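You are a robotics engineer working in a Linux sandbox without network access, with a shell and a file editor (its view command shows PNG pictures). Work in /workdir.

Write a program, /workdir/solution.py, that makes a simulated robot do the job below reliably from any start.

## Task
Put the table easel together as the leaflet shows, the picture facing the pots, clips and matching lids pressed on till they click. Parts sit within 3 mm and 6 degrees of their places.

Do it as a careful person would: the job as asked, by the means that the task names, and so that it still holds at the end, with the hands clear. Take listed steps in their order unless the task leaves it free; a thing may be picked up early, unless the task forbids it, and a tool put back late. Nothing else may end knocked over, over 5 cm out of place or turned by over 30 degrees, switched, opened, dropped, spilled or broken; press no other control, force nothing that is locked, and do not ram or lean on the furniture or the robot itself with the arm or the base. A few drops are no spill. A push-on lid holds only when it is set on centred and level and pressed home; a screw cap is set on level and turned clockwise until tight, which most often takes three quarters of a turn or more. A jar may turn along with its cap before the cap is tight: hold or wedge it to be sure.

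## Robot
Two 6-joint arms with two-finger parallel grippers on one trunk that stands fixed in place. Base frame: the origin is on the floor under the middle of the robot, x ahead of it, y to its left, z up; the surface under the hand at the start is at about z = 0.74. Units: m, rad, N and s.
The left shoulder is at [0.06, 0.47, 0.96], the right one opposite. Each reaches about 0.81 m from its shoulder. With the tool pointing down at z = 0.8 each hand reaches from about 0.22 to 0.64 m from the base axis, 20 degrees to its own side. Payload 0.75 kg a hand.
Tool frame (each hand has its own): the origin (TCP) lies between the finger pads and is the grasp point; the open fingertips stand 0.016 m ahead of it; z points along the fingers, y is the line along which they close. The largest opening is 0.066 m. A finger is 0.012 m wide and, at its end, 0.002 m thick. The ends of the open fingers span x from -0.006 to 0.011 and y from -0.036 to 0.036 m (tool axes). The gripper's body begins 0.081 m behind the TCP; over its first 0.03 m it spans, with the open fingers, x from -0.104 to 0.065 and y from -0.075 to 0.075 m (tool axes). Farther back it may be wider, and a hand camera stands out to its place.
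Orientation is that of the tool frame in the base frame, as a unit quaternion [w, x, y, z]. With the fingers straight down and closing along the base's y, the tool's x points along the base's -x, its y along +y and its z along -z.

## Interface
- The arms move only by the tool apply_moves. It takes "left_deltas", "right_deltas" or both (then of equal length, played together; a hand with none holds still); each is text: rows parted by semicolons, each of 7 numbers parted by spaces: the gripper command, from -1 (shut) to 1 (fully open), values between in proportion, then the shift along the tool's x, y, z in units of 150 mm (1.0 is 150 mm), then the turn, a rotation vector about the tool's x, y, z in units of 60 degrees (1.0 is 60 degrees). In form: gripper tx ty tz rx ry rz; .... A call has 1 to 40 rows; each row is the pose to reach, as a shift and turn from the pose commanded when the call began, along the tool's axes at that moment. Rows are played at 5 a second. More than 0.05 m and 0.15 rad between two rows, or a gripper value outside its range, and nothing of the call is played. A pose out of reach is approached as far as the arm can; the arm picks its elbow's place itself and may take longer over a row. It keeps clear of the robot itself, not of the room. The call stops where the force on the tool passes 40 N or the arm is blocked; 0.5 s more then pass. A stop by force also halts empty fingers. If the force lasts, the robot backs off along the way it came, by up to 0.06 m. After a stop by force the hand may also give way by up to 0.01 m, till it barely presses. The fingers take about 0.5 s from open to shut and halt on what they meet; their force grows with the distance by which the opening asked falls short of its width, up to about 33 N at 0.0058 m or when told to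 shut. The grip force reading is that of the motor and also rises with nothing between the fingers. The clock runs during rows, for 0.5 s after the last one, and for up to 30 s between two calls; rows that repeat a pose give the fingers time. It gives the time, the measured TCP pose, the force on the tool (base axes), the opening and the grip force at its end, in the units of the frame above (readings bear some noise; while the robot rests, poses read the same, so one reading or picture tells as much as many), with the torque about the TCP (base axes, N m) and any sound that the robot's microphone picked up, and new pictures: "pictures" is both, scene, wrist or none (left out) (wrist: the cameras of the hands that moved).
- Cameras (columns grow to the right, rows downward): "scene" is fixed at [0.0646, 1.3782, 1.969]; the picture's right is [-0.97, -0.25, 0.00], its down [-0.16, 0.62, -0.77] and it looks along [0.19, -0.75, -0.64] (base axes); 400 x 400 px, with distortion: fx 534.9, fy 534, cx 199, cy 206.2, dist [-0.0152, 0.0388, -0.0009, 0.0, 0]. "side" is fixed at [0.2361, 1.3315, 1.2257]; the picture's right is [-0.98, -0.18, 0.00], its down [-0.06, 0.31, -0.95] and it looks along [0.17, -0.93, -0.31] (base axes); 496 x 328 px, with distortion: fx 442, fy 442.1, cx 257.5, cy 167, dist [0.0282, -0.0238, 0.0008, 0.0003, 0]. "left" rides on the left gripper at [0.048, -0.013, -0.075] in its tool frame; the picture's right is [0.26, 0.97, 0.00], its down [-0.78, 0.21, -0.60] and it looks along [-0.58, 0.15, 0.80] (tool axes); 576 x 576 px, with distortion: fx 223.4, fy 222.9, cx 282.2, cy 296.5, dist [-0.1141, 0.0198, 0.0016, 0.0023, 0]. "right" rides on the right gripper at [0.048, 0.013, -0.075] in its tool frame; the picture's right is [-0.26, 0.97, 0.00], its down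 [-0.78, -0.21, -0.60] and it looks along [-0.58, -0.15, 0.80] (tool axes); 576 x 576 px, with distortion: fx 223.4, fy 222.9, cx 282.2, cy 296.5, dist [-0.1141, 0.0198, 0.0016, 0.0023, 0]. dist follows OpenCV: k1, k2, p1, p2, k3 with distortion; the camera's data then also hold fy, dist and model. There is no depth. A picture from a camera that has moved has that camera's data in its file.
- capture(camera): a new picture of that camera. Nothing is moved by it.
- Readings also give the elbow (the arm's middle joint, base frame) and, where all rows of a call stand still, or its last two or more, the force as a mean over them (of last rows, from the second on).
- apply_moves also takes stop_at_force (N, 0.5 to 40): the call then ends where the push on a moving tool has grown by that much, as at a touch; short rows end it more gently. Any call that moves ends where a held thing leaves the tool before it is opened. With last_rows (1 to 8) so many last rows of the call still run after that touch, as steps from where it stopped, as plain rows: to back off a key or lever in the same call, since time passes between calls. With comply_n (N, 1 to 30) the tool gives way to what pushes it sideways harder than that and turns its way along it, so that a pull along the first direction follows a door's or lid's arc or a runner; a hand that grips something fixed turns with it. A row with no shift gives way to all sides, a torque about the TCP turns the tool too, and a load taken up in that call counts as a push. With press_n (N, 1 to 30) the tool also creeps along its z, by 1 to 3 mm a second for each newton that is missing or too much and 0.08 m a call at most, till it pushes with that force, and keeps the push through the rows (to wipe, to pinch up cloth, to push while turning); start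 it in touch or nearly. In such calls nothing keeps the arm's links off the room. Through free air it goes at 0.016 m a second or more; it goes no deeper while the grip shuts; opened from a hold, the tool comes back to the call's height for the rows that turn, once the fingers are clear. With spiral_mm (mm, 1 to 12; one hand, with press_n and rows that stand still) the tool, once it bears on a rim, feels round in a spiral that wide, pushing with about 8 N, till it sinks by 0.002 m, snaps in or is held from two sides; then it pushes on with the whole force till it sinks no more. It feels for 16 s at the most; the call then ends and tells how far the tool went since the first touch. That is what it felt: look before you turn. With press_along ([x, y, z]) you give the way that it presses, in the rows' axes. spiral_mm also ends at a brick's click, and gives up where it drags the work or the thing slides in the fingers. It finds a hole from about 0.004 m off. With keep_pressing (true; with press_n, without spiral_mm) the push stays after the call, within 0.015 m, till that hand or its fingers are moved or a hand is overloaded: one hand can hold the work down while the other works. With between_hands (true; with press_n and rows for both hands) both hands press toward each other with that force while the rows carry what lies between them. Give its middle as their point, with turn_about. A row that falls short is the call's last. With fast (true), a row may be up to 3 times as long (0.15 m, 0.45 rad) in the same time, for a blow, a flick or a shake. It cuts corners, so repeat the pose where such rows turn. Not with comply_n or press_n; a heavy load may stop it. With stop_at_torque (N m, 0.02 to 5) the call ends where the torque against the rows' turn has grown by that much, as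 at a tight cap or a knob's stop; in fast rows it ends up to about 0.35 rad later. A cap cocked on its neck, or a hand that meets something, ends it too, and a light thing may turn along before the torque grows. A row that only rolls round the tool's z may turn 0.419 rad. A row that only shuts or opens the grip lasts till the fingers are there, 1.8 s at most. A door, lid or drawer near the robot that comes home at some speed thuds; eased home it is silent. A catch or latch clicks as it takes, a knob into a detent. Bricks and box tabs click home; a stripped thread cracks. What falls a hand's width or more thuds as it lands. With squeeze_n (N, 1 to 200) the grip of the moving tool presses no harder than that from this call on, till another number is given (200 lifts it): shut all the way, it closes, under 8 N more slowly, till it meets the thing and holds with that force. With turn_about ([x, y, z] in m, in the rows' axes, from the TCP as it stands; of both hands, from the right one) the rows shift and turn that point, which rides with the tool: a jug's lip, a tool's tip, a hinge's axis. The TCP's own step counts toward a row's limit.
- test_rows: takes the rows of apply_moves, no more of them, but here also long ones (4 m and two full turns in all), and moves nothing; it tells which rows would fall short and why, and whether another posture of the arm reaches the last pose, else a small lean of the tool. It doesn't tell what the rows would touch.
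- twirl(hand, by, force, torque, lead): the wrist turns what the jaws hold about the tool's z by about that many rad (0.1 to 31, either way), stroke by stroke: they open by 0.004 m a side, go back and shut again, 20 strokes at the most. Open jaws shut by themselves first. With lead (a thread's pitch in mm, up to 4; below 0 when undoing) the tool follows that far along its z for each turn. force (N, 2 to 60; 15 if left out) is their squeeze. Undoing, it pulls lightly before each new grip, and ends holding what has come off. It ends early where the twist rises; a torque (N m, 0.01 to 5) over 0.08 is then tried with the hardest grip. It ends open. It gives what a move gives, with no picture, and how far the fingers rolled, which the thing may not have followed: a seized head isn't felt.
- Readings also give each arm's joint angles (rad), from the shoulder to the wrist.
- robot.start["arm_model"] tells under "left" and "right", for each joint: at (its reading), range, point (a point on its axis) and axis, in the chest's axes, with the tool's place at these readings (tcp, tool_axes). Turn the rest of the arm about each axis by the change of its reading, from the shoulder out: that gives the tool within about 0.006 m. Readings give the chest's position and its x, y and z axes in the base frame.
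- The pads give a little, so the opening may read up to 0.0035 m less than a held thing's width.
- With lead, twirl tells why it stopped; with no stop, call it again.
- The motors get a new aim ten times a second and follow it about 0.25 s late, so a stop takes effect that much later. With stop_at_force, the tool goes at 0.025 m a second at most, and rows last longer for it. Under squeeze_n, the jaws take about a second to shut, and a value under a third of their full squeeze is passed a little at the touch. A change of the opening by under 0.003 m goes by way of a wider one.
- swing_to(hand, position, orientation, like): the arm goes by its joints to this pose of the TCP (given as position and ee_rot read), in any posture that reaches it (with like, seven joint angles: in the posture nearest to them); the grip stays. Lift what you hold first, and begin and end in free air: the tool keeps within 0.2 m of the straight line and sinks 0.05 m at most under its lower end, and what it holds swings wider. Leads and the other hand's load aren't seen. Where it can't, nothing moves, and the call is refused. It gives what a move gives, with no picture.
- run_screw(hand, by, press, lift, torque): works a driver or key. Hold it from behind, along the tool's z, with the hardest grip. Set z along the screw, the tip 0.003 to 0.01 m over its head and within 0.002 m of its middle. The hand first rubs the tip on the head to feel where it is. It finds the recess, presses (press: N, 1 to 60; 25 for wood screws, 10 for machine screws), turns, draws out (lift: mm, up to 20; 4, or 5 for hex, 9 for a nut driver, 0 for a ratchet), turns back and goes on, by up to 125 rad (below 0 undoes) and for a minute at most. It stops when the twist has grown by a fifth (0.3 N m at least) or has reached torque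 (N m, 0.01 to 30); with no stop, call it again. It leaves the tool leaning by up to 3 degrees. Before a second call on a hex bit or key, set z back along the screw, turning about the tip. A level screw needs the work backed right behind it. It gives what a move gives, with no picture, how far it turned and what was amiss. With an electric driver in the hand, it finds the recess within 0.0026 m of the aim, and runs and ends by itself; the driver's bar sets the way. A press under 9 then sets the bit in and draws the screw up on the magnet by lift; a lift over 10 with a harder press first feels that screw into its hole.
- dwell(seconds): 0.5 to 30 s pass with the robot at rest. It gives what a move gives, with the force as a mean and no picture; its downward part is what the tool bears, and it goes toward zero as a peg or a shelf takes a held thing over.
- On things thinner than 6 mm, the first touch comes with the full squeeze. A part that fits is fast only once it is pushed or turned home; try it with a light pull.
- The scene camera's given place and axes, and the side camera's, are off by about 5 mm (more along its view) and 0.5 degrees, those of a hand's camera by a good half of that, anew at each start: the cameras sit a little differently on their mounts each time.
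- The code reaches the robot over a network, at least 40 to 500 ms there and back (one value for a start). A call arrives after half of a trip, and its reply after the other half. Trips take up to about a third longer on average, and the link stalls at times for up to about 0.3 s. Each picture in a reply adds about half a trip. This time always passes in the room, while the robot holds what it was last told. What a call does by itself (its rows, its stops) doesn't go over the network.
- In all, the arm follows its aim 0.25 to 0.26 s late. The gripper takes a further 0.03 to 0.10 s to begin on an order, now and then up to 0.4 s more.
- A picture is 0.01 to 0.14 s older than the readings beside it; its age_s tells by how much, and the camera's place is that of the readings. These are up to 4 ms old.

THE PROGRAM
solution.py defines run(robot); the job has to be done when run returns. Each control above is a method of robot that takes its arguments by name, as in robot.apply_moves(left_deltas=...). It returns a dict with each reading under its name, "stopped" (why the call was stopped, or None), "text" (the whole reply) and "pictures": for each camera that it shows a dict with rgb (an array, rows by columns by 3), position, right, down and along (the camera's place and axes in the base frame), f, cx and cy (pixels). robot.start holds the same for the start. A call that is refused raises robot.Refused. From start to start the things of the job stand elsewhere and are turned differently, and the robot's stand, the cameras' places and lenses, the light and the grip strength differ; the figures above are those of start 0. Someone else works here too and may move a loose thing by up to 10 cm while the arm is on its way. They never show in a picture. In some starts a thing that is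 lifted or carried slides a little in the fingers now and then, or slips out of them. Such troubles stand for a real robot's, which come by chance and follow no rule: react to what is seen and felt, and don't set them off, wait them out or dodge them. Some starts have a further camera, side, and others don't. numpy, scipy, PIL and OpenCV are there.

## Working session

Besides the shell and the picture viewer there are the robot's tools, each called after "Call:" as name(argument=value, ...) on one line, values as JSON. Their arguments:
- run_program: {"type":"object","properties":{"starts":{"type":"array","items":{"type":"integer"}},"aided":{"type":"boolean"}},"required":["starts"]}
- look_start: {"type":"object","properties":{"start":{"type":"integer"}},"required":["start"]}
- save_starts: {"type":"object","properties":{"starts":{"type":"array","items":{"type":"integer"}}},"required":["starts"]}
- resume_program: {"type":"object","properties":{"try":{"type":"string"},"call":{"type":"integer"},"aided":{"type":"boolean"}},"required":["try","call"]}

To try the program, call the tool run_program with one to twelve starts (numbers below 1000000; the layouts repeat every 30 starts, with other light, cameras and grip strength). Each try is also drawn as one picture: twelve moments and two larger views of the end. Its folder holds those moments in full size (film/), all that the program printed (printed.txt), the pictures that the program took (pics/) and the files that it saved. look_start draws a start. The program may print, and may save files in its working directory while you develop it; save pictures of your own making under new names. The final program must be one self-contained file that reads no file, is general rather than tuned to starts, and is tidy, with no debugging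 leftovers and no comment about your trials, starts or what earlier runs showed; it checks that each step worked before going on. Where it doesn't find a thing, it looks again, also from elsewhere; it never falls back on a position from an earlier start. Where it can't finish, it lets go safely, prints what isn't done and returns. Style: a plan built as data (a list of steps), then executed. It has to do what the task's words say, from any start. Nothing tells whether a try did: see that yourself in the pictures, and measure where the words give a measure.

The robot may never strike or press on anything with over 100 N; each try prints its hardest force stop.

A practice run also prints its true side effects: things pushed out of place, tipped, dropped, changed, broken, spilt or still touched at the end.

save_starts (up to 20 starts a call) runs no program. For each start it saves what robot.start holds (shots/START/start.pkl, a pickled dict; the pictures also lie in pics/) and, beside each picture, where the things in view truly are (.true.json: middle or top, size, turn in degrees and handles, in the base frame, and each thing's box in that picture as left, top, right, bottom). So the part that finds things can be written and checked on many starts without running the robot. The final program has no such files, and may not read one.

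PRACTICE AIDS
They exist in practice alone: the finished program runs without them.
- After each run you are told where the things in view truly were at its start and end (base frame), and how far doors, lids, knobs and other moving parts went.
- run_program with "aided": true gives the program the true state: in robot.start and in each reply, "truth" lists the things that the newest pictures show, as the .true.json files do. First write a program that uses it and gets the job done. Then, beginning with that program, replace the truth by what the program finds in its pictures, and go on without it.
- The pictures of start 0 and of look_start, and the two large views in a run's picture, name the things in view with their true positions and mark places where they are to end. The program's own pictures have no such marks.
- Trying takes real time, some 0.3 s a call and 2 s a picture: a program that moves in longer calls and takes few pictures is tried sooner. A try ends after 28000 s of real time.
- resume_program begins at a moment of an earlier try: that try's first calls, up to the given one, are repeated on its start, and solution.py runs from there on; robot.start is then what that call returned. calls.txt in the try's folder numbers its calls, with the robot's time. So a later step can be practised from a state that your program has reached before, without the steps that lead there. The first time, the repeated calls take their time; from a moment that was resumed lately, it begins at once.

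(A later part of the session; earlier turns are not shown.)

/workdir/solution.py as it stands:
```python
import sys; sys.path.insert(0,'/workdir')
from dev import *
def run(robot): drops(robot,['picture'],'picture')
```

```bash
cd /workdir; cp sol_057.py solution.py; cat build.py; cat src/l_job.py
```

```text
import glob,sys,re
def source(skip=()): return ''.join(open(f).read() for f in sorted(glob.glob('/workdir/src/*.py')) if not any(s in f for s in skip))
def clean(s):
    s=''.join(l for l in s.splitlines(True) if '# DEV' not in l).replace('job.steps = ','')
    s=re.sub(r'\n\n\n+(?=    )','\n\n',s)
    return re.sub(r'\n\n\n\n+','\n\n\n',s).rstrip()+'\n'
if __name__=='__main__':
    open('/workdir/core.py','w').write(source())
    if len(sys.argv)>1: open('/workdir/solution.py','w').write(clean(source()))
# ---------------------------------------------------------------- the job

def between_poses(poses, count):
    """A smooth way along some poses."""
    track = np.c_[poses[:, :2, 3], np.unwrap(yaw_of(poses))]
    fine = np.array([np.interp(np.linspace(0, len(poses) - 1, count), np.arange(len(poses)), column) for column in track.T]).T
    mirrored = np.vstack([2 * fine[0] - fine[:0:-1], fine, 2 * fine[-1] - fine[-2::-1]])
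    x, y, yaw = gaussian_filter1d(mirrored, 0.7 * count / len(poses), axis=0)[count - 1:2 * count - 1].T
    return pose(np.c_[x, y, np.full(count, TABLE)], np.outer(yaw, Z))


class Job(Hands):
    """Carries the plan out."""

    def __init__(self, robot):
        super().__init__(robot)
        self.stubborn, self.setbacks = set(), 0

    @property
    def troubles(self):
        """All that can go wrong; a ValueError comes of a fit or a search that has nothing to work on."""
        return Trouble, self.robot.Refused, ValueError

    def slide_base(self, way):
        """Pinches the base and slides it as far along a way as one grip allows."""
        riders = [thing for thing in self.things if thing.carrier is self.base]
        way, options = between_poses(way, 2 * len(way) - 1), []
        solids = [self.solids(self.base, *riders) + [solid for thing in riders for solid in thing.boxes(T @ thing.relative)] for T in way]
        for arm in [arm for arm in self.arms if not arm.load]:
            worst = np.minimum.accumulate([self.holds(arm, BASE, T, Z * 0, around)[0] for T, around in zip(way, solids)])
            counts = (worst > 0.002).sum(0)
            worth = counts * np.where(BASE.fitting, 1, 0.4) + np.where(worst > 0.002, worst, 1).min(0) * 100 - 3 * BASE.grips[:, 2, 2]
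            number = np.where(counts > 1, worth, -9).argmax()
            options.append((worth[number] * (counts[number] > 1), arm.side, arm, number, counts[number]))
        _, _, arm, number, count = max(options)
        if count < 2:
            raise Trouble('no hand can slide the base')
        print('  slide', arm.name, BASE.fitting[number], count, 'of', len(way))  # DEV
        self.park(arm.partner)
        self.grasp(arm, self.base, number)
        arm.follow(arm.solve(way[1:count] @ inv(self.base.relative)))
        self.release(arm)
        self.base.T = level(self.base.T)
        if self.compare([self.look(arm)], sd=spread(8, 5))[self.base] < 0.6:
            raise Lost(self.base, 'is not where it was slid to')

    def place_base(self, steps):
        """Slides the base to where the arms can do the steps, first clearing its way."""
        for _ in range(10):
            sites = Sites(self, steps)
            way, obstacles = sites.best()
            print('  base', self.base.T[:2, 3].round(2), round(yaw_of(self.base.T) / DEG), '->', way[-1][:2, 3].round(2), round(yaw_of(way[-1]) / DEG), [t.kind.name for t in obstacles])  # DEV
            for thing in obstacles:
                self.put_aside(thing, [solid for T in way for solid in self.base.boxes(T)] + sites.built(way[-1], len(steps)))
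            if not set(obstacles) & self.stubborn:
                if len(way) == 1:
                    return
                self.slide_base(way)

    def put_aside(self, thing, shun):
        """Sets a thing down elsewhere, clear of some solids; if that can't be done, it counts as stubborn."""
        relay = Relay(self, thing.kind)
        try:
            for _ in range(3):
                leg = relay.plan([thing], relay.on_table(thing, 30, shun) or [relay.start(thing)])
                self.carry_out(leg)
                if leg.last:
                    return self.set_down(leg.arm, leg.T)
        except Stuck:
            self.stubborn.add(thing)

    def carry_out(self, leg):
        """Takes the thing and, unless this is the last leg, brings it to its station."""
        print('  leg', leg.thing.kind.name, leg.thing.T[:3, 3].round(2), leg.arm.name, (apply(leg.thing.kind.grips[leg.grip], PINCH[None])[0] / MM).round(), 'lean %.0f' % (np.arccos(-leg.thing.kind.grips[leg.grip][2, 2]) / DEG), 'variant', leg.variant, leg.T[:3, 3].round(2), leg.last, leg.taker)  # DEV
        if not leg.arm.load:
            self.grasp(leg.arm, leg.thing, leg.grip, leg.variant)
            self.lift(leg.arm, way_out(leg.thing))
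        if leg.taker:
            self.hand_over(leg.arm, leg.T, *leg.taker)
        elif not leg.last:
            self.set_down(leg.arm, leg.T)

    def fit(self, step):
        """Brings a part to its place, over as many legs as it takes."""
        for _ in range(5):
            relay, T = Relay(self, step.kind, 0.5 * self.setbacks), self.base.T @ step.give() @ step.entry
            loose = [thing for thing in self.all(step.kind) if thing.carrier is None]
            over_base = [thing for thing in loose if distances(np.r_[thing.middle[:2], TABLE], self.base.boxes()[0]) < 0.001]
            things = [arm.load for arm in self.arms if arm.load] or over_base or loose
            if not things:
                raise Lost(Thing(step.kind, T), 'is nowhere to be seen')
            goal = relay.station(self.solids(*things), T, way_in(step, T), sways=step.sways())
            goal.costs += np.where(np.tile(step.kind.fitting, 2), [3 * step.failed_holds.count(hold) for hold in relay.holds], np.inf)
            leg = relay.plan(things, [goal])
            self.carry_out(leg)
            if leg.last:
                return Insertion(self, leg.arm, step, step.entry @ inv(T) @ leg.T).run()
        raise Trouble(f'the {step.name} does not get to its place')

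    def verify(self, step):
        """Measures how a step's part has come to lie, if need be from elsewhere, and notes whether that is its place."""
        part, parts = step.part, [other.part for other in [*step.on, step]]
        for attempt in range(3):
            if attempt:
                self.peer(part.middle, part.kind.shape.radius / 2)
            views, fits = [self.look(arm) for arm in self.arms], []
            for part.relative in (step.home(), part.relative):
                fits.append((self.compare(views, parts)[part], len(fits), part.relative))
                if fits[-1][0] > 0.85:
                    break
            quality, _, part.relative = max(fits)
            part.T = print_turned(views, part.T, self.blockers(part), 0.05) if part.kind is PICTURE else part.T
            print('    left', *[(other.error() / spread(1, 1)).round(1) for other in [*step.on, step]], [round(fit[0], 2) for fit in fits])  # DEV
            step.done = quality > 0.55 and (step.within(5, 10) if step.clicks else step.within(2.7, 5.8))
            if step.done:
                return
        if quality < 0.55:
            raise Lost(step.undo(), 'is not in its place')

    def do(self, step):
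        """Fits a part. If it is off its place it is fitted anew, but a small error is not chased for ever."""
        print(step.name)  # DEV
        if step.part is None:
            self.fit(step)
        self.verify(step)
        if not step.done and not (step.refits > 1 and step.within(5, 10)):
            step.refits += 1
            step.undo()
            raise Trouble(f'the {step.name} is not quite in its place')
        self.ck(step.name)  # DEV

    def push_back(self, step):
        """With shut fingers, pushes the foot of the picture back until it lies against the sides, if a hand can get at it."""
        spot = self.base.T @ step.place @ at(0, -3, 32)
        turns = np.array(list(itertools.product(range(-50, 51, 25), range(100, 141, 10), range(0, 360, 30)))) * DEG
        tools = spot @ spin(Z, turns[:, 0]) @ spin(X, -turns[:, 1]) @ spin(Z, turns[:, 2]) @ pose(-PINCH - Z * 0.0065)
        way, options = spot[:3, 1], []
        for arm in self.arms:
            ease, q = arm.ease(np.array([shifted(tools, -way * 0.02), tools]))
            space = np.minimum(self.space(arm, q[0], self.solids(), 0), self.space(arm, q[1], self.solids(step.part), 0))
            merits = np.minimum(np.minimum(ease.min(0), 0.02), space) + 0.005 * tools[:, :3, 2] @ way
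            options.append((merits.max(), arm.side, arm, tools[merits.argmax()]))
        merit, _, arm, tool = max(options)
        print('  push', arm.name, merit, tool[:3, 2] @ way)  # DEV
        if merit < 0.008:
            return
        arm.opening, tool = 0, inv(self.base.T) @ tool
        self.approach(arm, shifted(self.base.T @ tool, -way * 0.02))
        if self.compare([self.look(arm)], [side.part for side in step.on])[self.base] < 0.6:
            raise Lost(self.base, 'cannot be made out')
        arm.press(shifted(self.base.T @ tool, np.outer(np.arange(-16, 3, 2) * MM, way)), way, np.linspace(-4, 2, 10).clip(0))
        print('  pushed', (inv(self.base.T @ tool) @ arm.T)[:3, 3] @ tool[:3, :3].T / MM)  # DEV
        arm.line(shifted(self.base.T @ tool, -way * 0.025))
        arm.opening, step.part.relative = OPEN, shifted(step.place, X * step.error()[0])

    def centre(self, step):
        """Pinches the picture and slides it sideways to its place. False if no hand can get at it."""
        merits = np.array([self.holds(arm, PICTURE, step.part.T, Z * 0, self.solids(step.part))[0] for arm in self.arms])
        side, number = np.unravel_index((merits - 0.02 * abs(PICTURE.grips[:, 0, 3]) - (merits <= 0)).argmax(), merits.shape)
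        if merits[side, number] <= 0:
            return False
        arm, centred = self.arms[side], shifted(step.part.relative, -X * step.error()[0])
        try:
            self.grasp(arm, step.part, number)
            insertion = Insertion(self, arm, step, centred)
            insertion.look()
            insertion.leave()
        except Lost as lost:
            raise Trouble(lost) from lost  # it has not been lifted, so there is no need to search for it
        finally:
            if arm.load:
                self.release(arm, self.base)
            step.part.carrier, step.part.relative = self.base, step.place
        return True

    def face(self, step, steps):
        """Measures from the front how the picture lies, and takes the clips to have moved with it."""
        part = step.part
        for _ in range(3):
            arm = self.peer(part.middle, 0.1, -5 * part.T[:3, 1])
            if arm:
                views, bearers = [self.look(arm)], [side.part for side in step.on]
                self.compare(views, bearers)
                part.T = match(views, [(PICTURE, part.T)], spread([8, 1, 0.5], 0.5), self.blockers(part), part.T) @ part.T
                for clip in [other for other in steps if step in other.on]:
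                    clip.part.relative = clip.give() @ clip.home()
                quality = self.compare(views, [*bearers, part])[part]
                print('    face', round(quality, 2), (step.error() / spread(1, 1)).round(1))  # DEV
                if quality > 0.7:
                    return step.error()
        raise Trouble(f'the {step.name} cannot be made out')

    def look_over(self, steps):
        """Sets the picture right if later steps have shifted it, and sees that every part is still in its place."""
        picture = next(step for step in steps if step.kind is PICTURE)
        for attempt in range(4):
            sideways, back, _, tilt = self.face(picture, steps)[:4]
            foot = (back + 0.115 * tilt) / 2  # it rests on the sides 0.115 m up, so both tell where its foot is
            moved = abs(sideways) > 2 * MM and self.centre(picture)
            if attempt and not moved and foot > -2 * MM:
                break
            self.push_back(picture)
        unseen = [step for step in steps if step.kind not in POTS.values()]
        for _ in range(4):
            if unseen and self.peer(np.mean([step.part.middle for step in unseen], 0), 0.1):
                quality = self.compare([self.look(arm) for arm in self.arms], [step.part for step in unseen])
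                print('    over', *[f'{step.name} {quality[step.part]:.2f} {(step.error()[:3] / MM).round(1)}' for step in unseen], sep='\n      ')  # DEV
                unseen = [step for step in unseen if quality[step.part] < 0.5 or not step.within(3, 6)]
        for step in unseen:
            step.done = False

    def recover(self, trouble, steps):
        """Gets the hands clear after something went wrong, and finds out again where things are if need be."""
        try:
            for arm in self.arms:
                self.check_grip(arm)
        except Lost as lost:
            print(lost)
            trouble = lost
        for arm in self.arms:
            self.back_off(arm)
        if isinstance(trouble, Lost):
            self.search(trouble.thing)
        elif isinstance(trouble, Stuck):
            self.make_room(trouble.thing, steps)
        elif self.setbacks % 3 == 1:
            self.take_stock(self.sweep())

    def make_room(self, thing, steps):
        """By turns: takes a closer look at a thing that no hand can move, moves the easel, and clears its neighbour away."""
        neighbours = [other for other in self.all(RAIL, CLIP, *POTS.values(), *LIDS.values()) if other.carrier is None and other is not thing]
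        gaps = [clearance(apply(thing.T, thing.kind.skin)[None], 0, other.boxes(), 0.08)[0] for other in neighbours]
        if self.setbacks % 3 == 0 and thing.carrier is None:
            self.search(thing)
        elif self.setbacks % 3 == 2 and thing.carrier is None and min(gaps, default=1) < 0.08:
            self.put_aside(neighbours[np.argmin(gaps)], [(pose(thing.middle), Z * 0.01, thing.kind.shape.radius + 0.08)])
        else:
            self.place_base(steps)

    def attempt(self, task, subject, steps):
        """Does a task, again and again until it has worked. False if it never does."""
        for self.setbacks in range(9):
            try:
                task(subject)
                return True
            except self.troubles as trouble:
                print(trouble)
                isinstance(trouble, ValueError) and print('END', __import__('traceback').format_exc()[-300:])  # DEV
                self.ck('trouble')  # DEV
                try:
                    self.recover(trouble, steps)
                except self.troubles as more:
                    print(more)
                self.unknown = []
        return False

    def work(self, steps):
        """Places the base, does the steps in their order and looks the easel over; it stops at a task that can't be done."""
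        tasks = [(self.place_base, steps), *[(self.do, step) for step in steps], (self.look_over, steps)]
        return all(self.attempt(task, subject, steps) for task, subject in tasks)

    def prepare(self):
        """Finds everything and returns the plan, or None."""
        for _ in range(3):
            try:
                self.survey()
                return leaflet_steps(self.wells)
            except self.troubles as trouble:
                print(trouble)

    def let_go(self):
        """Sets down whatever is still held and takes the hands away."""
        for arm in self.arms * 2:
            try:
                if arm.load:
                    relay = Relay(self, arm.load.kind)
                    leg = relay.plan([arm.load], relay.on_table(arm.load, 40))
                    self.set_down(arm, leg.T)
                self.park(arm)
            except self.troubles as trouble:
                print(trouble)


def run(robot):
    job = Job(robot)
    steps = job.prepare()
    if steps is None:
        print('Nothing is done: the parts could not be made out.')
        return
    finished = job.work(steps)
    job.let_go()
    left = [step.name for step in steps if not step.done] + ['the last check'] * (not finished)
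    print('Not done: ' + ', '.join(left) if left else 'The easel is put together.')
```

```bash
cd /workdir; cat src/k_hand.py src/k_relay.py
```

```text
# ---------------------------------------------------------------- taking and leaving things

IN_HAND = spread([2.5, 0.5, 2.5], [1, 3, 1])  # how unsure a held thing's pose is, about the pinch and in the tool's axes


class Lost(Trouble):
    """A thing is not where it was thought to be."""

    def __init__(self, thing, how):
        super().__init__(f'the {thing.kind.name} {how}')
        self.thing = thing


class Hands(Scene):
    """Taking things, seeing how they lie in the hand, and setting them down."""

    def approach(self, arm, T, short=0):
        """Brings the tool to a pose, or to so far short of it; the other arm makes way if it has to."""
        arm.trim = np.eye(4)
        (ease, goal), other = arm.ease(T), arm.partner
        if ease < -0.01:
            raise Trouble(f'the {arm.name} arm does not reach that far')
        crowded = not other.load and self.space(arm, arm.between(arm.q, goal), []).min() < 0.035
        nodes = None if crowded else self.route(arm, goal)
        if nodes is None and not other.load:
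            self.park(other)
        self.travel(arm, goal, nodes, short)

    def grasp(self, arm, thing, number, variant=0):
        """Takes hold of a thing by one of its kind's grips, looking at it on the way."""
        kind = thing.kind
        grip, width = kind.variants[variant] @ kind.grips[number], kind.widths[number]
        arm.opening = min(width + kind.gapes[variant], OPEN)
        self.approach(arm, thing.T @ grip @ pose(-Z * BACK))
        standoff = arm.T
        try:
            for back, sd in ((BACK / 2, spread(5, 2.5)), (0, spread(2, 1))):
                planned = thing.T @ grip
                if not self.confirm(thing, [self.look(arm)], sd):
                    raise Lost(thing, 'is not in its place')
                if np.greater(apart(planned, thing.T @ grip), (0.012, 30 * DEG)).any():
                    raise Trouble(f'the {kind.name} has shifted')
                arm.close_in(thing.T @ grip @ pose(-Z * back), 0.012)
            arm.fingers(0)
            print('  width', arm.width)  # DEV
            askew = variant >= len(kind.symmetries)  # then it may lie flat between the pads only once it is lifted
            if not -0.0045 < arm.width - width < 0.003 + 0.005 * askew:
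                arm.fingers(max(arm.width, width) + 2 * PLAY)
                raise Lost(thing, 'is not between the fingers')
        except Trouble:
            arm.line(standoff, 0.015)
            raise
        at_pinch = pose(-PINCH) @ inv(arm.T) @ thing.T @ grip @ pose(PINCH)
        thing.carrier, arm.load, arm.grip = arm, thing, number
        between_pads = nudge(np.eye(4), twist_to(np.eye(4), at_pinch) * [1, 0, 1, 0, 1, 0])
        thing.relative = pose(PINCH) @ between_pads @ pose(-PINCH) @ inv(kind.grips[number])

    def check_grip(self, arm):
        thing = arm.load
        if thing and arm.width < thing.kind.widths[arm.grip] - 0.004:
            thing.ride(None)
            arm.load = None
            raise Lost(thing, 'has slipped out')

    def inspect(self, arm):
        """Sees how the held thing lies between the fingers."""
        self.check_grip(arm)
        thing, view, fits = arm.load, self.look(arm), []
        for slack in (1, 3, 6):
            T = match([view], [(thing.kind, thing.T)], IN_HAND * slack ** np.array([1, 0, 1, 0.4, 1, 0.4]), (), arm.T @ pose(PINCH)) @ thing.T
            fits.append(Sighting(view, thing.kind, T, spread(0.5, 0.5)))
            if fits[-1].quality > 0.75:
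                break
        best = max(fits, key=lambda sighting: sighting.quality)
        if best.quality > 0.55:
            thing.T = best.T

    def lift(self, arm, by):
        arm.line(shifted(arm.T, by), 0.012)
        self.check_grip(arm)

    def carry(self, arm, T):
        """Brings the held thing to a pose, allowing for how it has shifted in the hand on the way."""
        self.approach(arm, T @ inv(arm.load.relative), 0.05)
        self.inspect(arm)
        self.approach(arm, T @ inv(arm.load.relative))
        self.check_grip(arm)

    def set_down(self, arm, T):
        """Sets the held thing on the table."""
        thing = arm.load
        self.carry(arm, shifted(T, way_out(thing)))
        arm.close_in(shifted(T, Z * 0.012) @ inv(thing.relative))
        arm.press(shifted(T, np.outer([0.007, 0.003, 0, -0.003], Z)) @ inv(thing.relative), -Z, [0, 0.5, 1, 2])
        self.release(arm)
        thing.T = T
        if not self.confirm(thing, [self.look(arm)], spread(5, 3)):
            raise Lost(thing, 'is not where it was set down')

    def hand_over(self, arm, T, number, variant):
        """Holds the thing out at a pose, for the other hand to take by a grip."""
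        self.carry(arm, T)
        self.grasp(arm.partner, arm.load, number, variant)
        self.open_hand(arm)

    def release(self, arm, carrier=None):
        arm.load.ride(carrier)
        self.open_hand(arm)

    def open_hand(self, arm):
        """Opens the fingers and draws the hand back along them."""
        thing, arm.load = arm.load, None
        arm.fingers(thing.kind.widths[arm.grip] + 2 * PLAY)
        arm.line(arm.T @ pose(-Z * BACK), 0.015)

    def compare(self, views, bearers=(), sd=spread(3, 1)):
        """Fits the base, some parts on it, what the hands hold and the arms' trims to pictures of one moment.

        Returns how well each thing fitted, from 0 to 1."""
        fixed, held = [self.base, *bearers], [view.arm.load for view in views if view.arm.load]
        sight = lambda view, thing, T, sd: (thing, Sighting(view, thing.kind, T, sd, self.blockers(thing)))
        seen = []
        for view in views:
            motion = match([view], [(thing.kind, thing.T) for thing in fixed], sd, self.blockers(*fixed))
            seen += [sight(view, thing, motion @ thing.T, spread(1.5, 1)) for thing in fixed]
        self.reconcile(views, seen, [self.base], sd)
        before = {thing: thing.relative for thing in [*bearers, *held]}
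        for thing in [*bearers, *held]:
            pivot, slack = (thing.carrier.T @ pose(PINCH), IN_HAND) if thing in held else (thing.T, SEATED)
            thing.T = match(views, [(thing.kind, thing.T)], slack, self.blockers(thing), pivot) @ thing.T
        seen = [sight(view, thing, thing.T, spread(1, 0.7)) for view in views for thing in [*fixed, *held]]
        self.reconcile(views, seen, [*fixed, *held], sd / 3)
        quality = {thing: np.average([0] + [s.quality for t, s in seen if t is thing], weights=[3] + [s.count for t, s in seen if t is thing])
                   for thing in [*fixed, *held]}
        for thing, relative in before.items():
            thing.relative = thing.relative if quality[thing] > 0.45 else relative
        return quality

    def reconcile(self, views, seen, things, sd):
        """Moves the things and trims the arms so that they agree with the sightings."""
        arms = list({view.arm: None for view in views})
        seen = [(thing, sighting.weigh(spread(0.15, 0.05))) for thing, sighting in seen if sighting.quality > 0.45]
        pivots = [arm.T for arm in arms] + [t.carrier.T @ pose(PINCH) if t.carrier in self.arms else t.T for t in things]
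        spreads = [spread(1.5, 0.4)] * len(arms)
        spreads += [sd * [1, 1, 0.01, 0.01, 0.01, 1] if t is self.base else IN_HAND if t.carrier in self.arms else SEATED for t in things]
        cameras, poses = {view: view.T for view in views}, {thing: thing.T for thing in self.things}

        def motions(x):
            own = dict(zip([*arms, *things], np.array(pivots) @ pose(x[:, :3], x[:, 3:]) @ inv(np.array(pivots))))
            return lambda body: own.get(getattr(body, 'carrier', None), np.eye(4)) @ own.get(body, np.eye(4))

        def misfits(x):
            moved = motions(x)
            return [sighting.misfit(moved(sighting.view.arm) @ cameras[sighting.view], moved(thing) @ poses[thing]) for thing, sighting in seen]

        moved = motions(adjust(spreads, misfits))
        for arm in arms:
            arm.trim = moved(arm) @ arm.trim
        for thing in things:
            thing.T = moved(thing) @ poses[thing]
        for view in views:
            view.arm.place(view)


SEATED = spread(1, 1.5)


# ---------------------------------------------------------------- choosing arm and grip

OUTLINE = np.array([(3, 0, 5, 10), (2, 0, -20, 24), (0, 0, -52, 36), (0, -48, -92, 32), (0, 48, -92, 32), (0, 0, -110, 42), (0, 0, -160, 42),
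                    (50, 0, -93, 28), (-82, 0, -113, 32)]) * MM  # a few balls round the gripper


@dataclass(eq=False)
class Station:
    """A pose at which a thing is taken or left, with what each hold costs there and under which variant."""
    T: np.ndarray
    costs: np.ndarray
    variants: np.ndarray
    aloft: bool = False


class Relay:
    """Finds the cheapest chain of holds that brings a thing to a goal. A hold is an arm with one of the kind's grips.

    From one hold to the next, the thing is set on the table or handed over in the air."""

    def __init__(self, hands, kind, whim=0):
        self.hands, self.kind = hands, kind
        self.holds = list(itertools.product(hands.arms, range(len(kind.grips))))
        pinches = apply(kind.grips, PINCH[None])[:, 0] - kind.shape.middle
        effort = 12 * norm(pinches[:, :2], axis=1) + 6 * pinches[:, 2] + 0.6 * kind.grips[:, 2, 2]
        self.efforts = 1 + np.tile(effort - effort.min(), 2) + whim * RANDOM.random(len(self.holds))

    def station(self, solids, T, rise, aloft=False, **needs):
        merits = np.hstack([self.hands.holds(arm, self.kind, T, rise, solids, **needs) for arm in self.hands.arms])
        in_slot = self.kind is RAIL and T[2, 3] > TABLE + 0.008  # where tilting it would lever at the slot
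        tilts = np.arccos(self.kind.variants[:len(merits), 2, 2].clip(-1, 1)) * (5 if in_slot else 1)
        costs = np.where(merits > 0, 1.5 * np.exp(-merits.clip(0) / 0.004) + 2 * np.exp(-merits.clip(0) / 0.0008), np.inf) + 5 * tilts[:, None]
        if self.kind.round:  # it is carried upright, so forearm and wrist should have little to roll
            q = np.hstack([arm.solve((T @ self.kind.symmetries)[:, None] @ self.kind.grips) for arm in self.hands.arms])
            now = [arm.q * (arm.load is not None and arm.grip == grip) for arm, grip in self.holds]
            costs += (q - now) ** 2 @ [0, 0, 0, 0.2, 0, 0.1]
        return Station(T, costs.min(0), costs.argmin(0), aloft)

    def start(self, thing):
        if thing.carrier is None:
            station = self.station(self.hands.solids(thing), thing.T, way_out(thing), askew=True)
            station.costs[[arm.load is not None for arm, _ in self.holds]] = np.inf
            return station
        held = np.array([hold == (thing.carrier, thing.carrier.grip) for hold in self.holds])
        return Station(thing.T, np.where(held, 0, np.inf), held * 0)

    def on_table(self, thing, count, shun=()):
        """Stations at free places, drawn by chance."""
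        poses = pose(RANDOM.uniform((0.22, -0.55, TABLE), (0.64, 0.55, TABLE), (1500, 3)), np.outer(RANDOM.uniform(0, 2 * np.pi, 1500), Z))
        points, solids = apply(poses, self.kind.skin), [*self.hands.solids(thing), *shun]
        room = clearance(points, 0, solids[1:], 0.045)
        merits = room - 0.06 * apart(poses, thing.T)[0] + 0.03 * RANDOM.random(len(poses))
        usable = np.flatnonzero((room > 0.015) & self.hands.on_table(points).all(1))
        return [self.station(solids, poses[k], way_out(thing)) for k in usable[np.argsort(-merits[usable])[:count]]]

    def in_air(self, thing, count):
        poses = pose(RANDOM.uniform((0.3, -0.1, 0.95), (0.5, 0.1, 1.15), (count, 3)), Rotation.random(count, RANDOM).as_rotvec())
        poses = poses @ pose(-self.kind.shape.middle)
        solids, free = self.hands.solids(thing), all(arm.load in (None, thing) for arm in self.hands.arms)
        return [self.station(solids, T, Z * 0, aloft=True) for T in poses[free & (clearance(apply(poses, self.kind.skin), 0, solids) > 0.03)]]

    def clash(self, station, first, second):
        """Which of these holds cannot be had at once: those of one arm, and those whose hands would meet."""
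        kind, count = self.kind, len(self.kind.grips)
        centres = [apply(kind.variants[station.variants[holds]] @ kind.grips[holds % count], OUTLINE[:, :3]) for holds in (first, second)]
        gaps = norm(centres[0][:, None, :, None] - centres[1][:, None], axis=-1) - OUTLINE[:, 3] - OUTLINE[:, 3:]
        return (gaps.min((2, 3)) < 0.025) | (first[:, None] // count == second // count)

    def chain(self, start, goals, stations):
        """The cost of the best chain, its first hold, and the station to which that leads with the hold that follows."""
        costs = np.array([goal.costs for goal in goals]) + self.efforts
        costs, sequels = costs.min(0), [(goals[k], None) for k in costs.argmin(0)]
        for _ in range(3):
            remaining = costs.copy()
            for station in stations:
                first, second = np.flatnonzero(station.costs < np.inf), np.flatnonzero(station.costs + remaining < np.inf)
                if len(second):
                    onward = np.tile((station.costs + remaining)[second], (len(first), 1))
                    if station.aloft:
                        onward = np.where(self.clash(station, first, second), np.inf, onward + 1)
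                    for hold, cost, then in zip(first, (station.costs + self.efforts)[first] + onward.min(1), second[onward.argmin(1)]):
                        if cost < costs[hold]:
                            costs[hold], sequels[hold] = cost, (station, then)
        hold = (start.costs + costs).argmin()
        return (start.costs + costs)[hold], hold, *sequels[hold]

    def plan(self, things, goals):
        """The first leg of the best way for one of the things to one of the goals."""
        starts, stations = [self.start(thing) for thing in things], [[] for _ in things]
        for patience in (3.5, 5, 6.5, 8, 10, np.inf):
            chains = [self.chain(start, goals, own) for start, own in zip(starts, stations)]
            best = np.argmin([cost - 3 * (start.T[2, 2] < 0.5) for start, (cost, *_) in zip(starts, chains)])
            cost, hold, station, then = chains[best]
            if cost < patience:
                T = station.T @ self.kind.symmetries[station.variants[hold]]
                taker = (self.holds[then][1], abs(station.variants[then] - station.variants[hold])) if station.aloft else None
                return Leg(things[best], *self.holds[hold], starts[best].variants[hold], T, then is None, taker)
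            for thing, start, own in zip(things, starts, stations):
                if start.costs.min() < np.inf and min(goal.costs.min() for goal in goals) < np.inf:
                    own += self.on_table(thing, 12) if self.kind not in (SIDE, PICTURE) else []
                    own += self.in_air(thing, 20) if self.kind in (SIDE, PICTURE, RAIL) and patience > 4 else []
        raise Stuck(things[RANDOM.integers(len(things))])


class Stuck(Trouble):
    """As things stand, there is no way to move a thing."""

    def __init__(self, thing):
        super().__init__(f'no hand can bring the {thing.kind.name} there')
        self.thing = thing


@dataclass
class Leg:
    """One carry: the thing, the hold and variant by which it is taken, and the pose to which it is brought."""
    thing: Thing
    arm: Arm
    grip: int
    variant: int
    T: np.ndarray
    last: bool
    taker: tuple  # the grip and variant by which the other hand takes the thing over, if it does
```

```bash
cd /workdir; cat src/i_scene.py src/k_insert.py
```

```text
# ---------------------------------------------------------------- knowing where things are

SWEEP = [((0.55, -0.42, 1.04), 10, 20, 0), ((0.52, -0.22, 1.0), 100, 25, -30), ((0.5, -0.16, 1.06), 10, 25, 0),
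         ((0.42, -0.05, 1.0), 45, 25, 75), ((0.33, -0.08, 1.06), 10, 5, 0), ((0.3, -0.06, 0.99), 10, 38, -70),
         ((0.36, -0.24, 0.99), 60, 40, 10), ((0.33, -0.45, 1.06), 0, 5, 0)]
UNSEEN = [box(200, 1100, -800, 800, 0, 915), box(690, 1100, -500, 500, 0, 1005)]
INVENTORY = [[LEAFLET, SIDE, SIDE], [BLOCK, PICTURE], [RAIL, RAIL, REST, *POTS.values(), *LIDS.values(), CLIP, CLIP]]
FIXTURES = (LEAFLET, BLOCK, REST)


class Scene(Room):
    """The room as the hand cameras show it."""

    def look(self, arm):
        return arm.look(arm.partner)

    def blockers(self, *without):
        return blockers_of(thing for thing in self.things if thing not in without)

    def overview(self, arm, number):
        place, heading, lean, roll = SWEEP[number]
        return arm.solve(aimed(np.multiply(place, [1, -arm.side, 1]), -arm.side * heading, lean, -arm.side * roll))

    def park(self, arm):
        if not arm.load and abs(arm.q - self.overview(arm, -1)).max() > 0.1:
            self.travel(arm, self.overview(arm, -1))

    def sweep(self):
        """Pictures of the whole table from both hands, which end parked."""
        views = []
        self.park(self.arms[1])
        for arm in self.arms:
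            arm.opening = arm.opening if arm.load else OPEN
            for q in [self.overview(arm, number) for number in range(len(SWEEP)) if not arm.load]:
                if self.space(arm, q[None], self.solids(), OPEN)[0] > MARGIN and self.visit(arm, [q]):
                    views.append(self.look(arm))
        return views

    def peer(self, place, size=0.04, toward=Z * 1.5, earlier=()):
        """Brings a free hand to where it has a good view of a place, and returns its arm if it did.

        The side from which it looks is chosen partly by chance, and unlike that of some earlier views."""
        side = unit(RANDOM.normal(size=3) * [1, 1, 0] + toward)
        liking = lambda sight: sight @ side - sum(np.exp(12 * (sight @ unit(view.T[:3, 3] - place) - 1)) for view in earlier)
        arm = max(self.arms, key=lambda arm: arm.side * place[1] + RANDOM.normal() * 0.06 - bool(arm.load))
        self.park(arm.partner)
        arm.opening = OPEN
        points = place + np.insert(circle(0, 0, size, 8), 2, 0.02, axis=1)
        if self.visit(arm, self.viewpoints(arm, points, size + np.array([0.17, 0.24, 0.33]), liking=liking)):
            return arm

    def glance(self, places, size=0.04):
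        views = []
        for place in places:
            arm = self.peer(place, size, earlier=views)
            views += [self.look(arm)] if arm else []
        return views

    def survey(self):
        """Calibrates the arms and finds everything."""
        self.unknown = UNSEEN
        for arm in self.arms:
            arm.swing(self.overview(arm, -1))
        views = self.sweep()
        for arm in self.arms:
            own = [view for view in views if view.arm is arm]
            arm.find_camera(own)
            arm.find_blue(own)
        for _ in range(3):
            if self.calibrate([view.arm.place(view) for view in views]):
                break
            views += self.glance([(x, y, TABLE) for x in (0.4, 0.55) for y in (-0.12, 0, 0.12)])
        else:
            raise Trouble('the base was not found')
        self.table = Evidence(views).table()
        self.read_rings(views)
        self.take_stock(views)

    def calibrate(self, views):
        """Finds the base, and fits both arms to how their pictures show it. False if too few do."""
        def sightings(T, sd):
            found = [Sighting(view, BASE, match([view], [(BASE, T)], sd) @ T, sd) for view in views]
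            return [sighting.weigh(spread(0.7, 0.12)) for sighting in found if sighting.quality > 0.78 and sighting.count > 60]

        def misfits(x):
            calibration = dict(zip(self.arms, x.reshape(-1)[6:].reshape(2, -1)))
            return [seen.misfit(seen.view.arm.camera(seen.view.q, calibration[seen.view.arm]), nudge(T, x[0])) for seen in good]

        for _, guess in Evidence(views, area=Evidence(views).table()).guesses(BASE)[:3]:
            good, T = max([(sightings(T, spread([25, 25, 12], 3.5)), T) for T in ways_round(BASE, guess)], key=lambda found: len(found[0]))
            if min(sum(seen.view.arm is arm for seen in good) for arm in self.arms) >= 3:
                for again in (True, False):
                    x = adjust(np.r_[spread([50, 50, 0.01], [0.01, 0.01, 10]), CALIBRATION_SPREAD, CALIBRATION_SPREAD].reshape(-1, 6), misfits)
                    T = nudge(T, x[0])
                    for arm, calibration in zip(self.arms, x[1:].reshape(2, -1)):
                        arm.calibration = calibration
                    views = [view.arm.place(view) for view in views]
                    good = sightings(T, spread(3, 0.6)) if again else good
                self.base = Thing(BASE, T)
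                self.things = [self.base]
                return True
        return False

    def read_rings(self, views):
        """Which colour the ring round each well has."""
        ring = lambda x: np.insert(circle(x, -67.5, 25), 2, 20, axis=1) * MM
        agreement = lambda order: sum(painted(views, colour, self.base.T, ring(x), Z) for colour, x in zip(order, WELLS))
        self.wells = dict(zip(max(itertools.permutations(PAINTS), key=agreement), WELLS))

    def confirm(self, thing, views, sd):
        """Whether the pictures show a thing about where it is thought to be; if so, its pose is brought up to date."""
        blockers = self.blockers(thing)
        views = clearest(views, thing.kind, thing.T, blockers)
        T, quality, _ = locate(views, thing.kind, thing.T, sd, blockers) if views else (thing.T, 0, 0)
        if quality > 0.55:
            thing.T = slot_turned(views, T, blockers, 2.5) if thing.kind is CLIP and thing.carrier is None else T
        return quality > 0.55

    def gone(self, thing, views):
        """Whether the pictures show a thing's place well, but not the thing."""
        views = [view for view in views if len(view.outline(thing.kind.shape, thing.T, self.blockers(thing))[0]) > 40]
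        return bool(views) and not self.confirm(thing, views, spread(4, 2))

    def take_stock(self, views, lost=()):
        """Checks the loose things against the pictures and searches for those that are missing, if need be from elsewhere."""
        lost = [*lost, *[thing for thing in self.things if thing.carrier is None and thing is not self.base and self.gone(thing, views)]]
        self.things = [thing for thing in self.things if thing not in lost]
        for attempt in range(4):
            if attempt:
                views = views[-16:] + self.glance(self.hiding_places(views, lost))
            missing = []
            for kinds in INVENTORY:
                evidence = Evidence(views, self.things, self.table)
                for number, kind in enumerate(kinds):
                    if len(self.all(kind)) <= kinds[:number].count(kind):
                        found = evidence.find(kind, fallen=bool(lost) and kind not in FIXTURES)
                        (self.things if found else missing).append(found or kind)
            if not set(missing) - set(FIXTURES if attempt else ()):
                break
            self.unknown = UNSEEN if set(missing) & {LEAFLET, SIDE, PICTURE} else self.unknown
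        self.things += [thing for thing in lost if thing.kind in FIXTURES and thing.kind in missing]
        self.unknown = []
        self.ground(views)

    def search(self, lost):
        """Looks for a thing, beginning round where it was last seen, and keeping clear of where it may be."""
        riders = [thing for thing in self.things if thing.carrier is lost]
        place, radius = lost.middle * [1, 1, 0] + Z * TABLE, lost.kind.shape.radius
        height = 0.2 if riders else 0.02 + lost.kind.shape.high[2]
        self.unknown = [(pose(place), Z * height, radius + 0.1)]
        views = self.glance([place] * 3, radius)
        if lost is not self.base:
            return self.take_stock(views, [lost])
        found = Evidence(views, [thing for thing in self.things if thing not in [lost, *riders]], self.table).find(BASE, riders)
        lost.T = level(found.T) if found else lost.T
        self.unknown = []
        self.take_stock(views)

    def ground(self, views):
        """Fits once more, as standing on the table, the boards that nothing else bears."""
        for thing in self.all(SIDE, RAIL, PICTURE):
            T, middle = thing.T, np.r_[thing.middle[:2], TABLE + 0.005]
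            if thing.carrier is None and min(distances(middle, bearer.boxes()[0]) for bearer in self.all(BASE, BLOCK, REST)) > 0.02:
                thing.T = shifted(T, Z * (TABLE - apply(T, thing.kind.skin)[:, 2].min()))
                if not self.confirm(thing, views, spread([7, 7, 0.5], 1)):
                    thing.T = T

    def hiding_places(self, views, lost, count=5):
        """Where things were lost, and where the pictures show the least of the bare table."""
        gaps = cv2.blur((1 - Evidence(views, self.things, self.table).of('blue', 0)) * self.table, (9, 9))
        for thing in self.things:
            gaps[distances(GRID + Z * 0.005, thing.boxes()[0]) < 0.012] = 0
        gaps *= np.min([norm(GRID - arm.shoulder, axis=2) for arm in self.arms], 0) < 0.76
        places = [thing.middle * [1, 1, 0] + Z * TABLE for thing in lost[:2]]
        while len(places) < count:
            places.append(GRID.reshape(-1, 3)[(gaps * RANDOM.uniform(0.5, 1, gaps.shape)).argmax()])
            gaps[norm(GRID - places[-1], axis=2) < 0.08] = 0
        return sorted(places, key=lambda place: place[1])


# ---------------------------------------------------------------- setting a part in

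HOOKING = [(3, -5, 5, 0), (0, -5, 5, 1.5), (0, -3, 5, 2.5), (0, -1, 5, 2.5), (0, 1, 5, 2.5), (0, 3, 5, 2.5), (0, 5, 5, 2.5), (0, 6.5, 5, 2.5),
           (-2, 5.5, 4.5, 3), (-4, 3.5, 3, 3), (-6, 1.5, 1.5, 3), (-8, 0, 0, 3)]
LOWERING = [(1, 0, 0, 0), (-1, 0, 0, 0), (-3, 0, 0, 0), (-5, 0, 0, 0), (-7, 0, 0, 0.5), (-8, 0, 0, 1)]
# Rows of: height over the rim (mm), slide (mm), tilt (degrees) and push (N).


class Insertion:
    """One hand sets the part that it holds into its place, while the other hand's camera watches."""

    def __init__(self, job, arm, step, entry):
        self.job, self.arm, self.observer, self.step, self.entry = job, arm, arm.partner, step, entry
        self.part, self.bearers, self.turn, self.give = arm.load, [bearer.part for bearer in step.on], np.eye(4), step.give()
        self.rows = HOOKING if step.hook else LOWERING

    @property
    def target(self):
        return self.job.base.T @ self.give @ self.entry

    def tool(self, height, slide=0, tilt=0):
        """The tool's pose with the part at a height over its place, slid (mm) and tilted (degrees) about its hooking edge."""
        edge = self.turn @ pose(X * self.step.hook)
        motion = edge @ pose((slide * MM, 0, height)) @ spin(Y, np.sign(self.step.hook) * tilt * DEG) @ inv(edge)
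        return self.job.base.T @ self.give @ nudge(self.entry, self.step.righted(height)) @ motion @ inv(self.part.relative)

    def miss(self):
        """From where the part's joints belong to where they are."""
        return apply(inv(self.target) @ self.part.T, self.step.joints) - self.step.joints

    def height(self):
        return self.miss()[:, 2].max()

    def say(self, label, quality={}):  # DEV
        print('    %-6s' % label, (self.miss() / MM).round(1).tolist(), (twist_to(np.eye(4), inv(self.target) @ self.part.T)[3:] / DEG).round(1), self.arm.force, np.round(list(quality.values()), 2))  # DEV

    def look(self):
        job = self.job
        for sd in (spread(3, 1), spread(8, 2.5)):
            job.check_grip(self.arm)
            quality = job.compare([job.look(self.arm), job.look(self.observer)], self.bearers, sd)
            self.say('look', quality)  # DEV
            if max(quality[thing] for thing in [job.base, *self.bearers]) > 0.6 and quality[self.part] > 0.45:
                return
            job.inspect(self.arm)
        raise Lost(job.base, f'or the {self.step.name} cannot be made out')

    def watch(self):
        """Brings the other hand's camera to where it shows the joints from another side than this hand's does."""
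        joints = apply(self.target, self.step.joints + Z * (self.step.depth + 0.004))
        own = unit(self.arm.camera(self.arm.q)[:3, 3] - joints.mean(0))
        points = (joints[:, None] + RANDOM.normal(size=(12, 3)).clip(-1, 1) * [0.015, 0.015, 0.004]).reshape(-1, 3)
        ranges = np.array([0.13, 0.17, 0.22, 0.28]) + norm(np.ptp(joints, axis=0)) / 4
        self.observer.opening = OPEN
        self.job.visit(self.observer, self.job.viewpoints(self.observer, points, ranges, [self.part], lambda sight: -0.6 * abs(sight @ own)))

    def press(self, poses, forces):
        return self.arm.press(poses, -self.target[:3, 2], forces)

    def enter(self):
        """Lowers the part from where it hovers until it is some way in. False if it has landed on the rim."""
        arm, depth = self.arm, self.step.depth
        self.look()
        self.give = self.step.give()
        arm.line(self.tool(depth + 0.014, *self.rows[0][1:3]), 0.008)
        self.say('line')  # DEV
        arm.drift = np.zeros(6)
        for height in (0.0095, 0.005):
            arm.close_in(self.tool(depth + height, *self.rows[0][1:3]))
            self.say('close')  # DEV
        self.press([self.tool(depth + height * MM, slide, tilt) for height, slide, tilt, _ in self.rows], [row[3] for row in self.rows])
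        self.say('in')  # DEV
        if self.step.clicks and arm.clicks:
            return True
        self.look()
        return self.height() < depth - 0.0025

    def seat(self):
        """Lowers the part the rest of the way and presses, ever harder, until it is home. False if it does not get there.

        A part that is well in is left to sink the rest by its own weight, since pulling it out might lift what bears it."""
        arm, step = self.arm, self.step
        for last in (step.clicks, True):
            heights = np.linspace(self.height(), 0, int(max(self.height(), 0) / 0.003) + 2)
            self.press([self.tool(height) for height in heights], np.linspace(0, 2, len(heights)))
            self.say('down')  # DEV
            for force in range(5, step.force + 1, 5):
                if arm.clicks if step.clicks else self.height() < 0.001:
                    break
                self.press([self.tool(0)] * 3, [force - 2, force, force])
                self.say('push%d' % force)  # DEV
            if last or self.height() < 0.0035:
                return arm.clicks if step.clicks else self.height() < 0.45 * step.depth
            self.look()

    def leave(self):
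        """Eases off and leaves the part centred."""
        job, arm, step = self.job, self.arm, self.step
        self.give[0, 3] *= step.kind.round
        for _ in range(3):
            self.press([self.tool(self.miss()[:, 2].mean())], [0])
            self.say('ease')  # DEV
            if step.kind not in (PICTURE, CLIP) or abs(self.miss()[0, 0]) < MM:
                break
        job.release(arm, job.base)
        step.part, self.part.relative = self.part, step.place @ inv(nudge(step.entry, step.righted(0))) @ self.part.relative

    def run(self):
        job, arm, step = self.job, self.arm, self.step
        job.carry(arm, self.tool(step.depth + HOVER) @ self.part.relative)
        self.watch()
        job.ck('hover')  # DEV
        arm.clicks = 0
        for _ in range(4):
            if self.enter() and self.seat():
                return self.leave()
            job.lift(arm, self.target[:3, 2] * (step.depth + HOVER - self.height()))
            self.turn = self.turn @ spin(Z, np.pi)
        step.failed_holds.append((arm, arm.grip))
        raise Trouble(f'the {step.name} does not go in')
```

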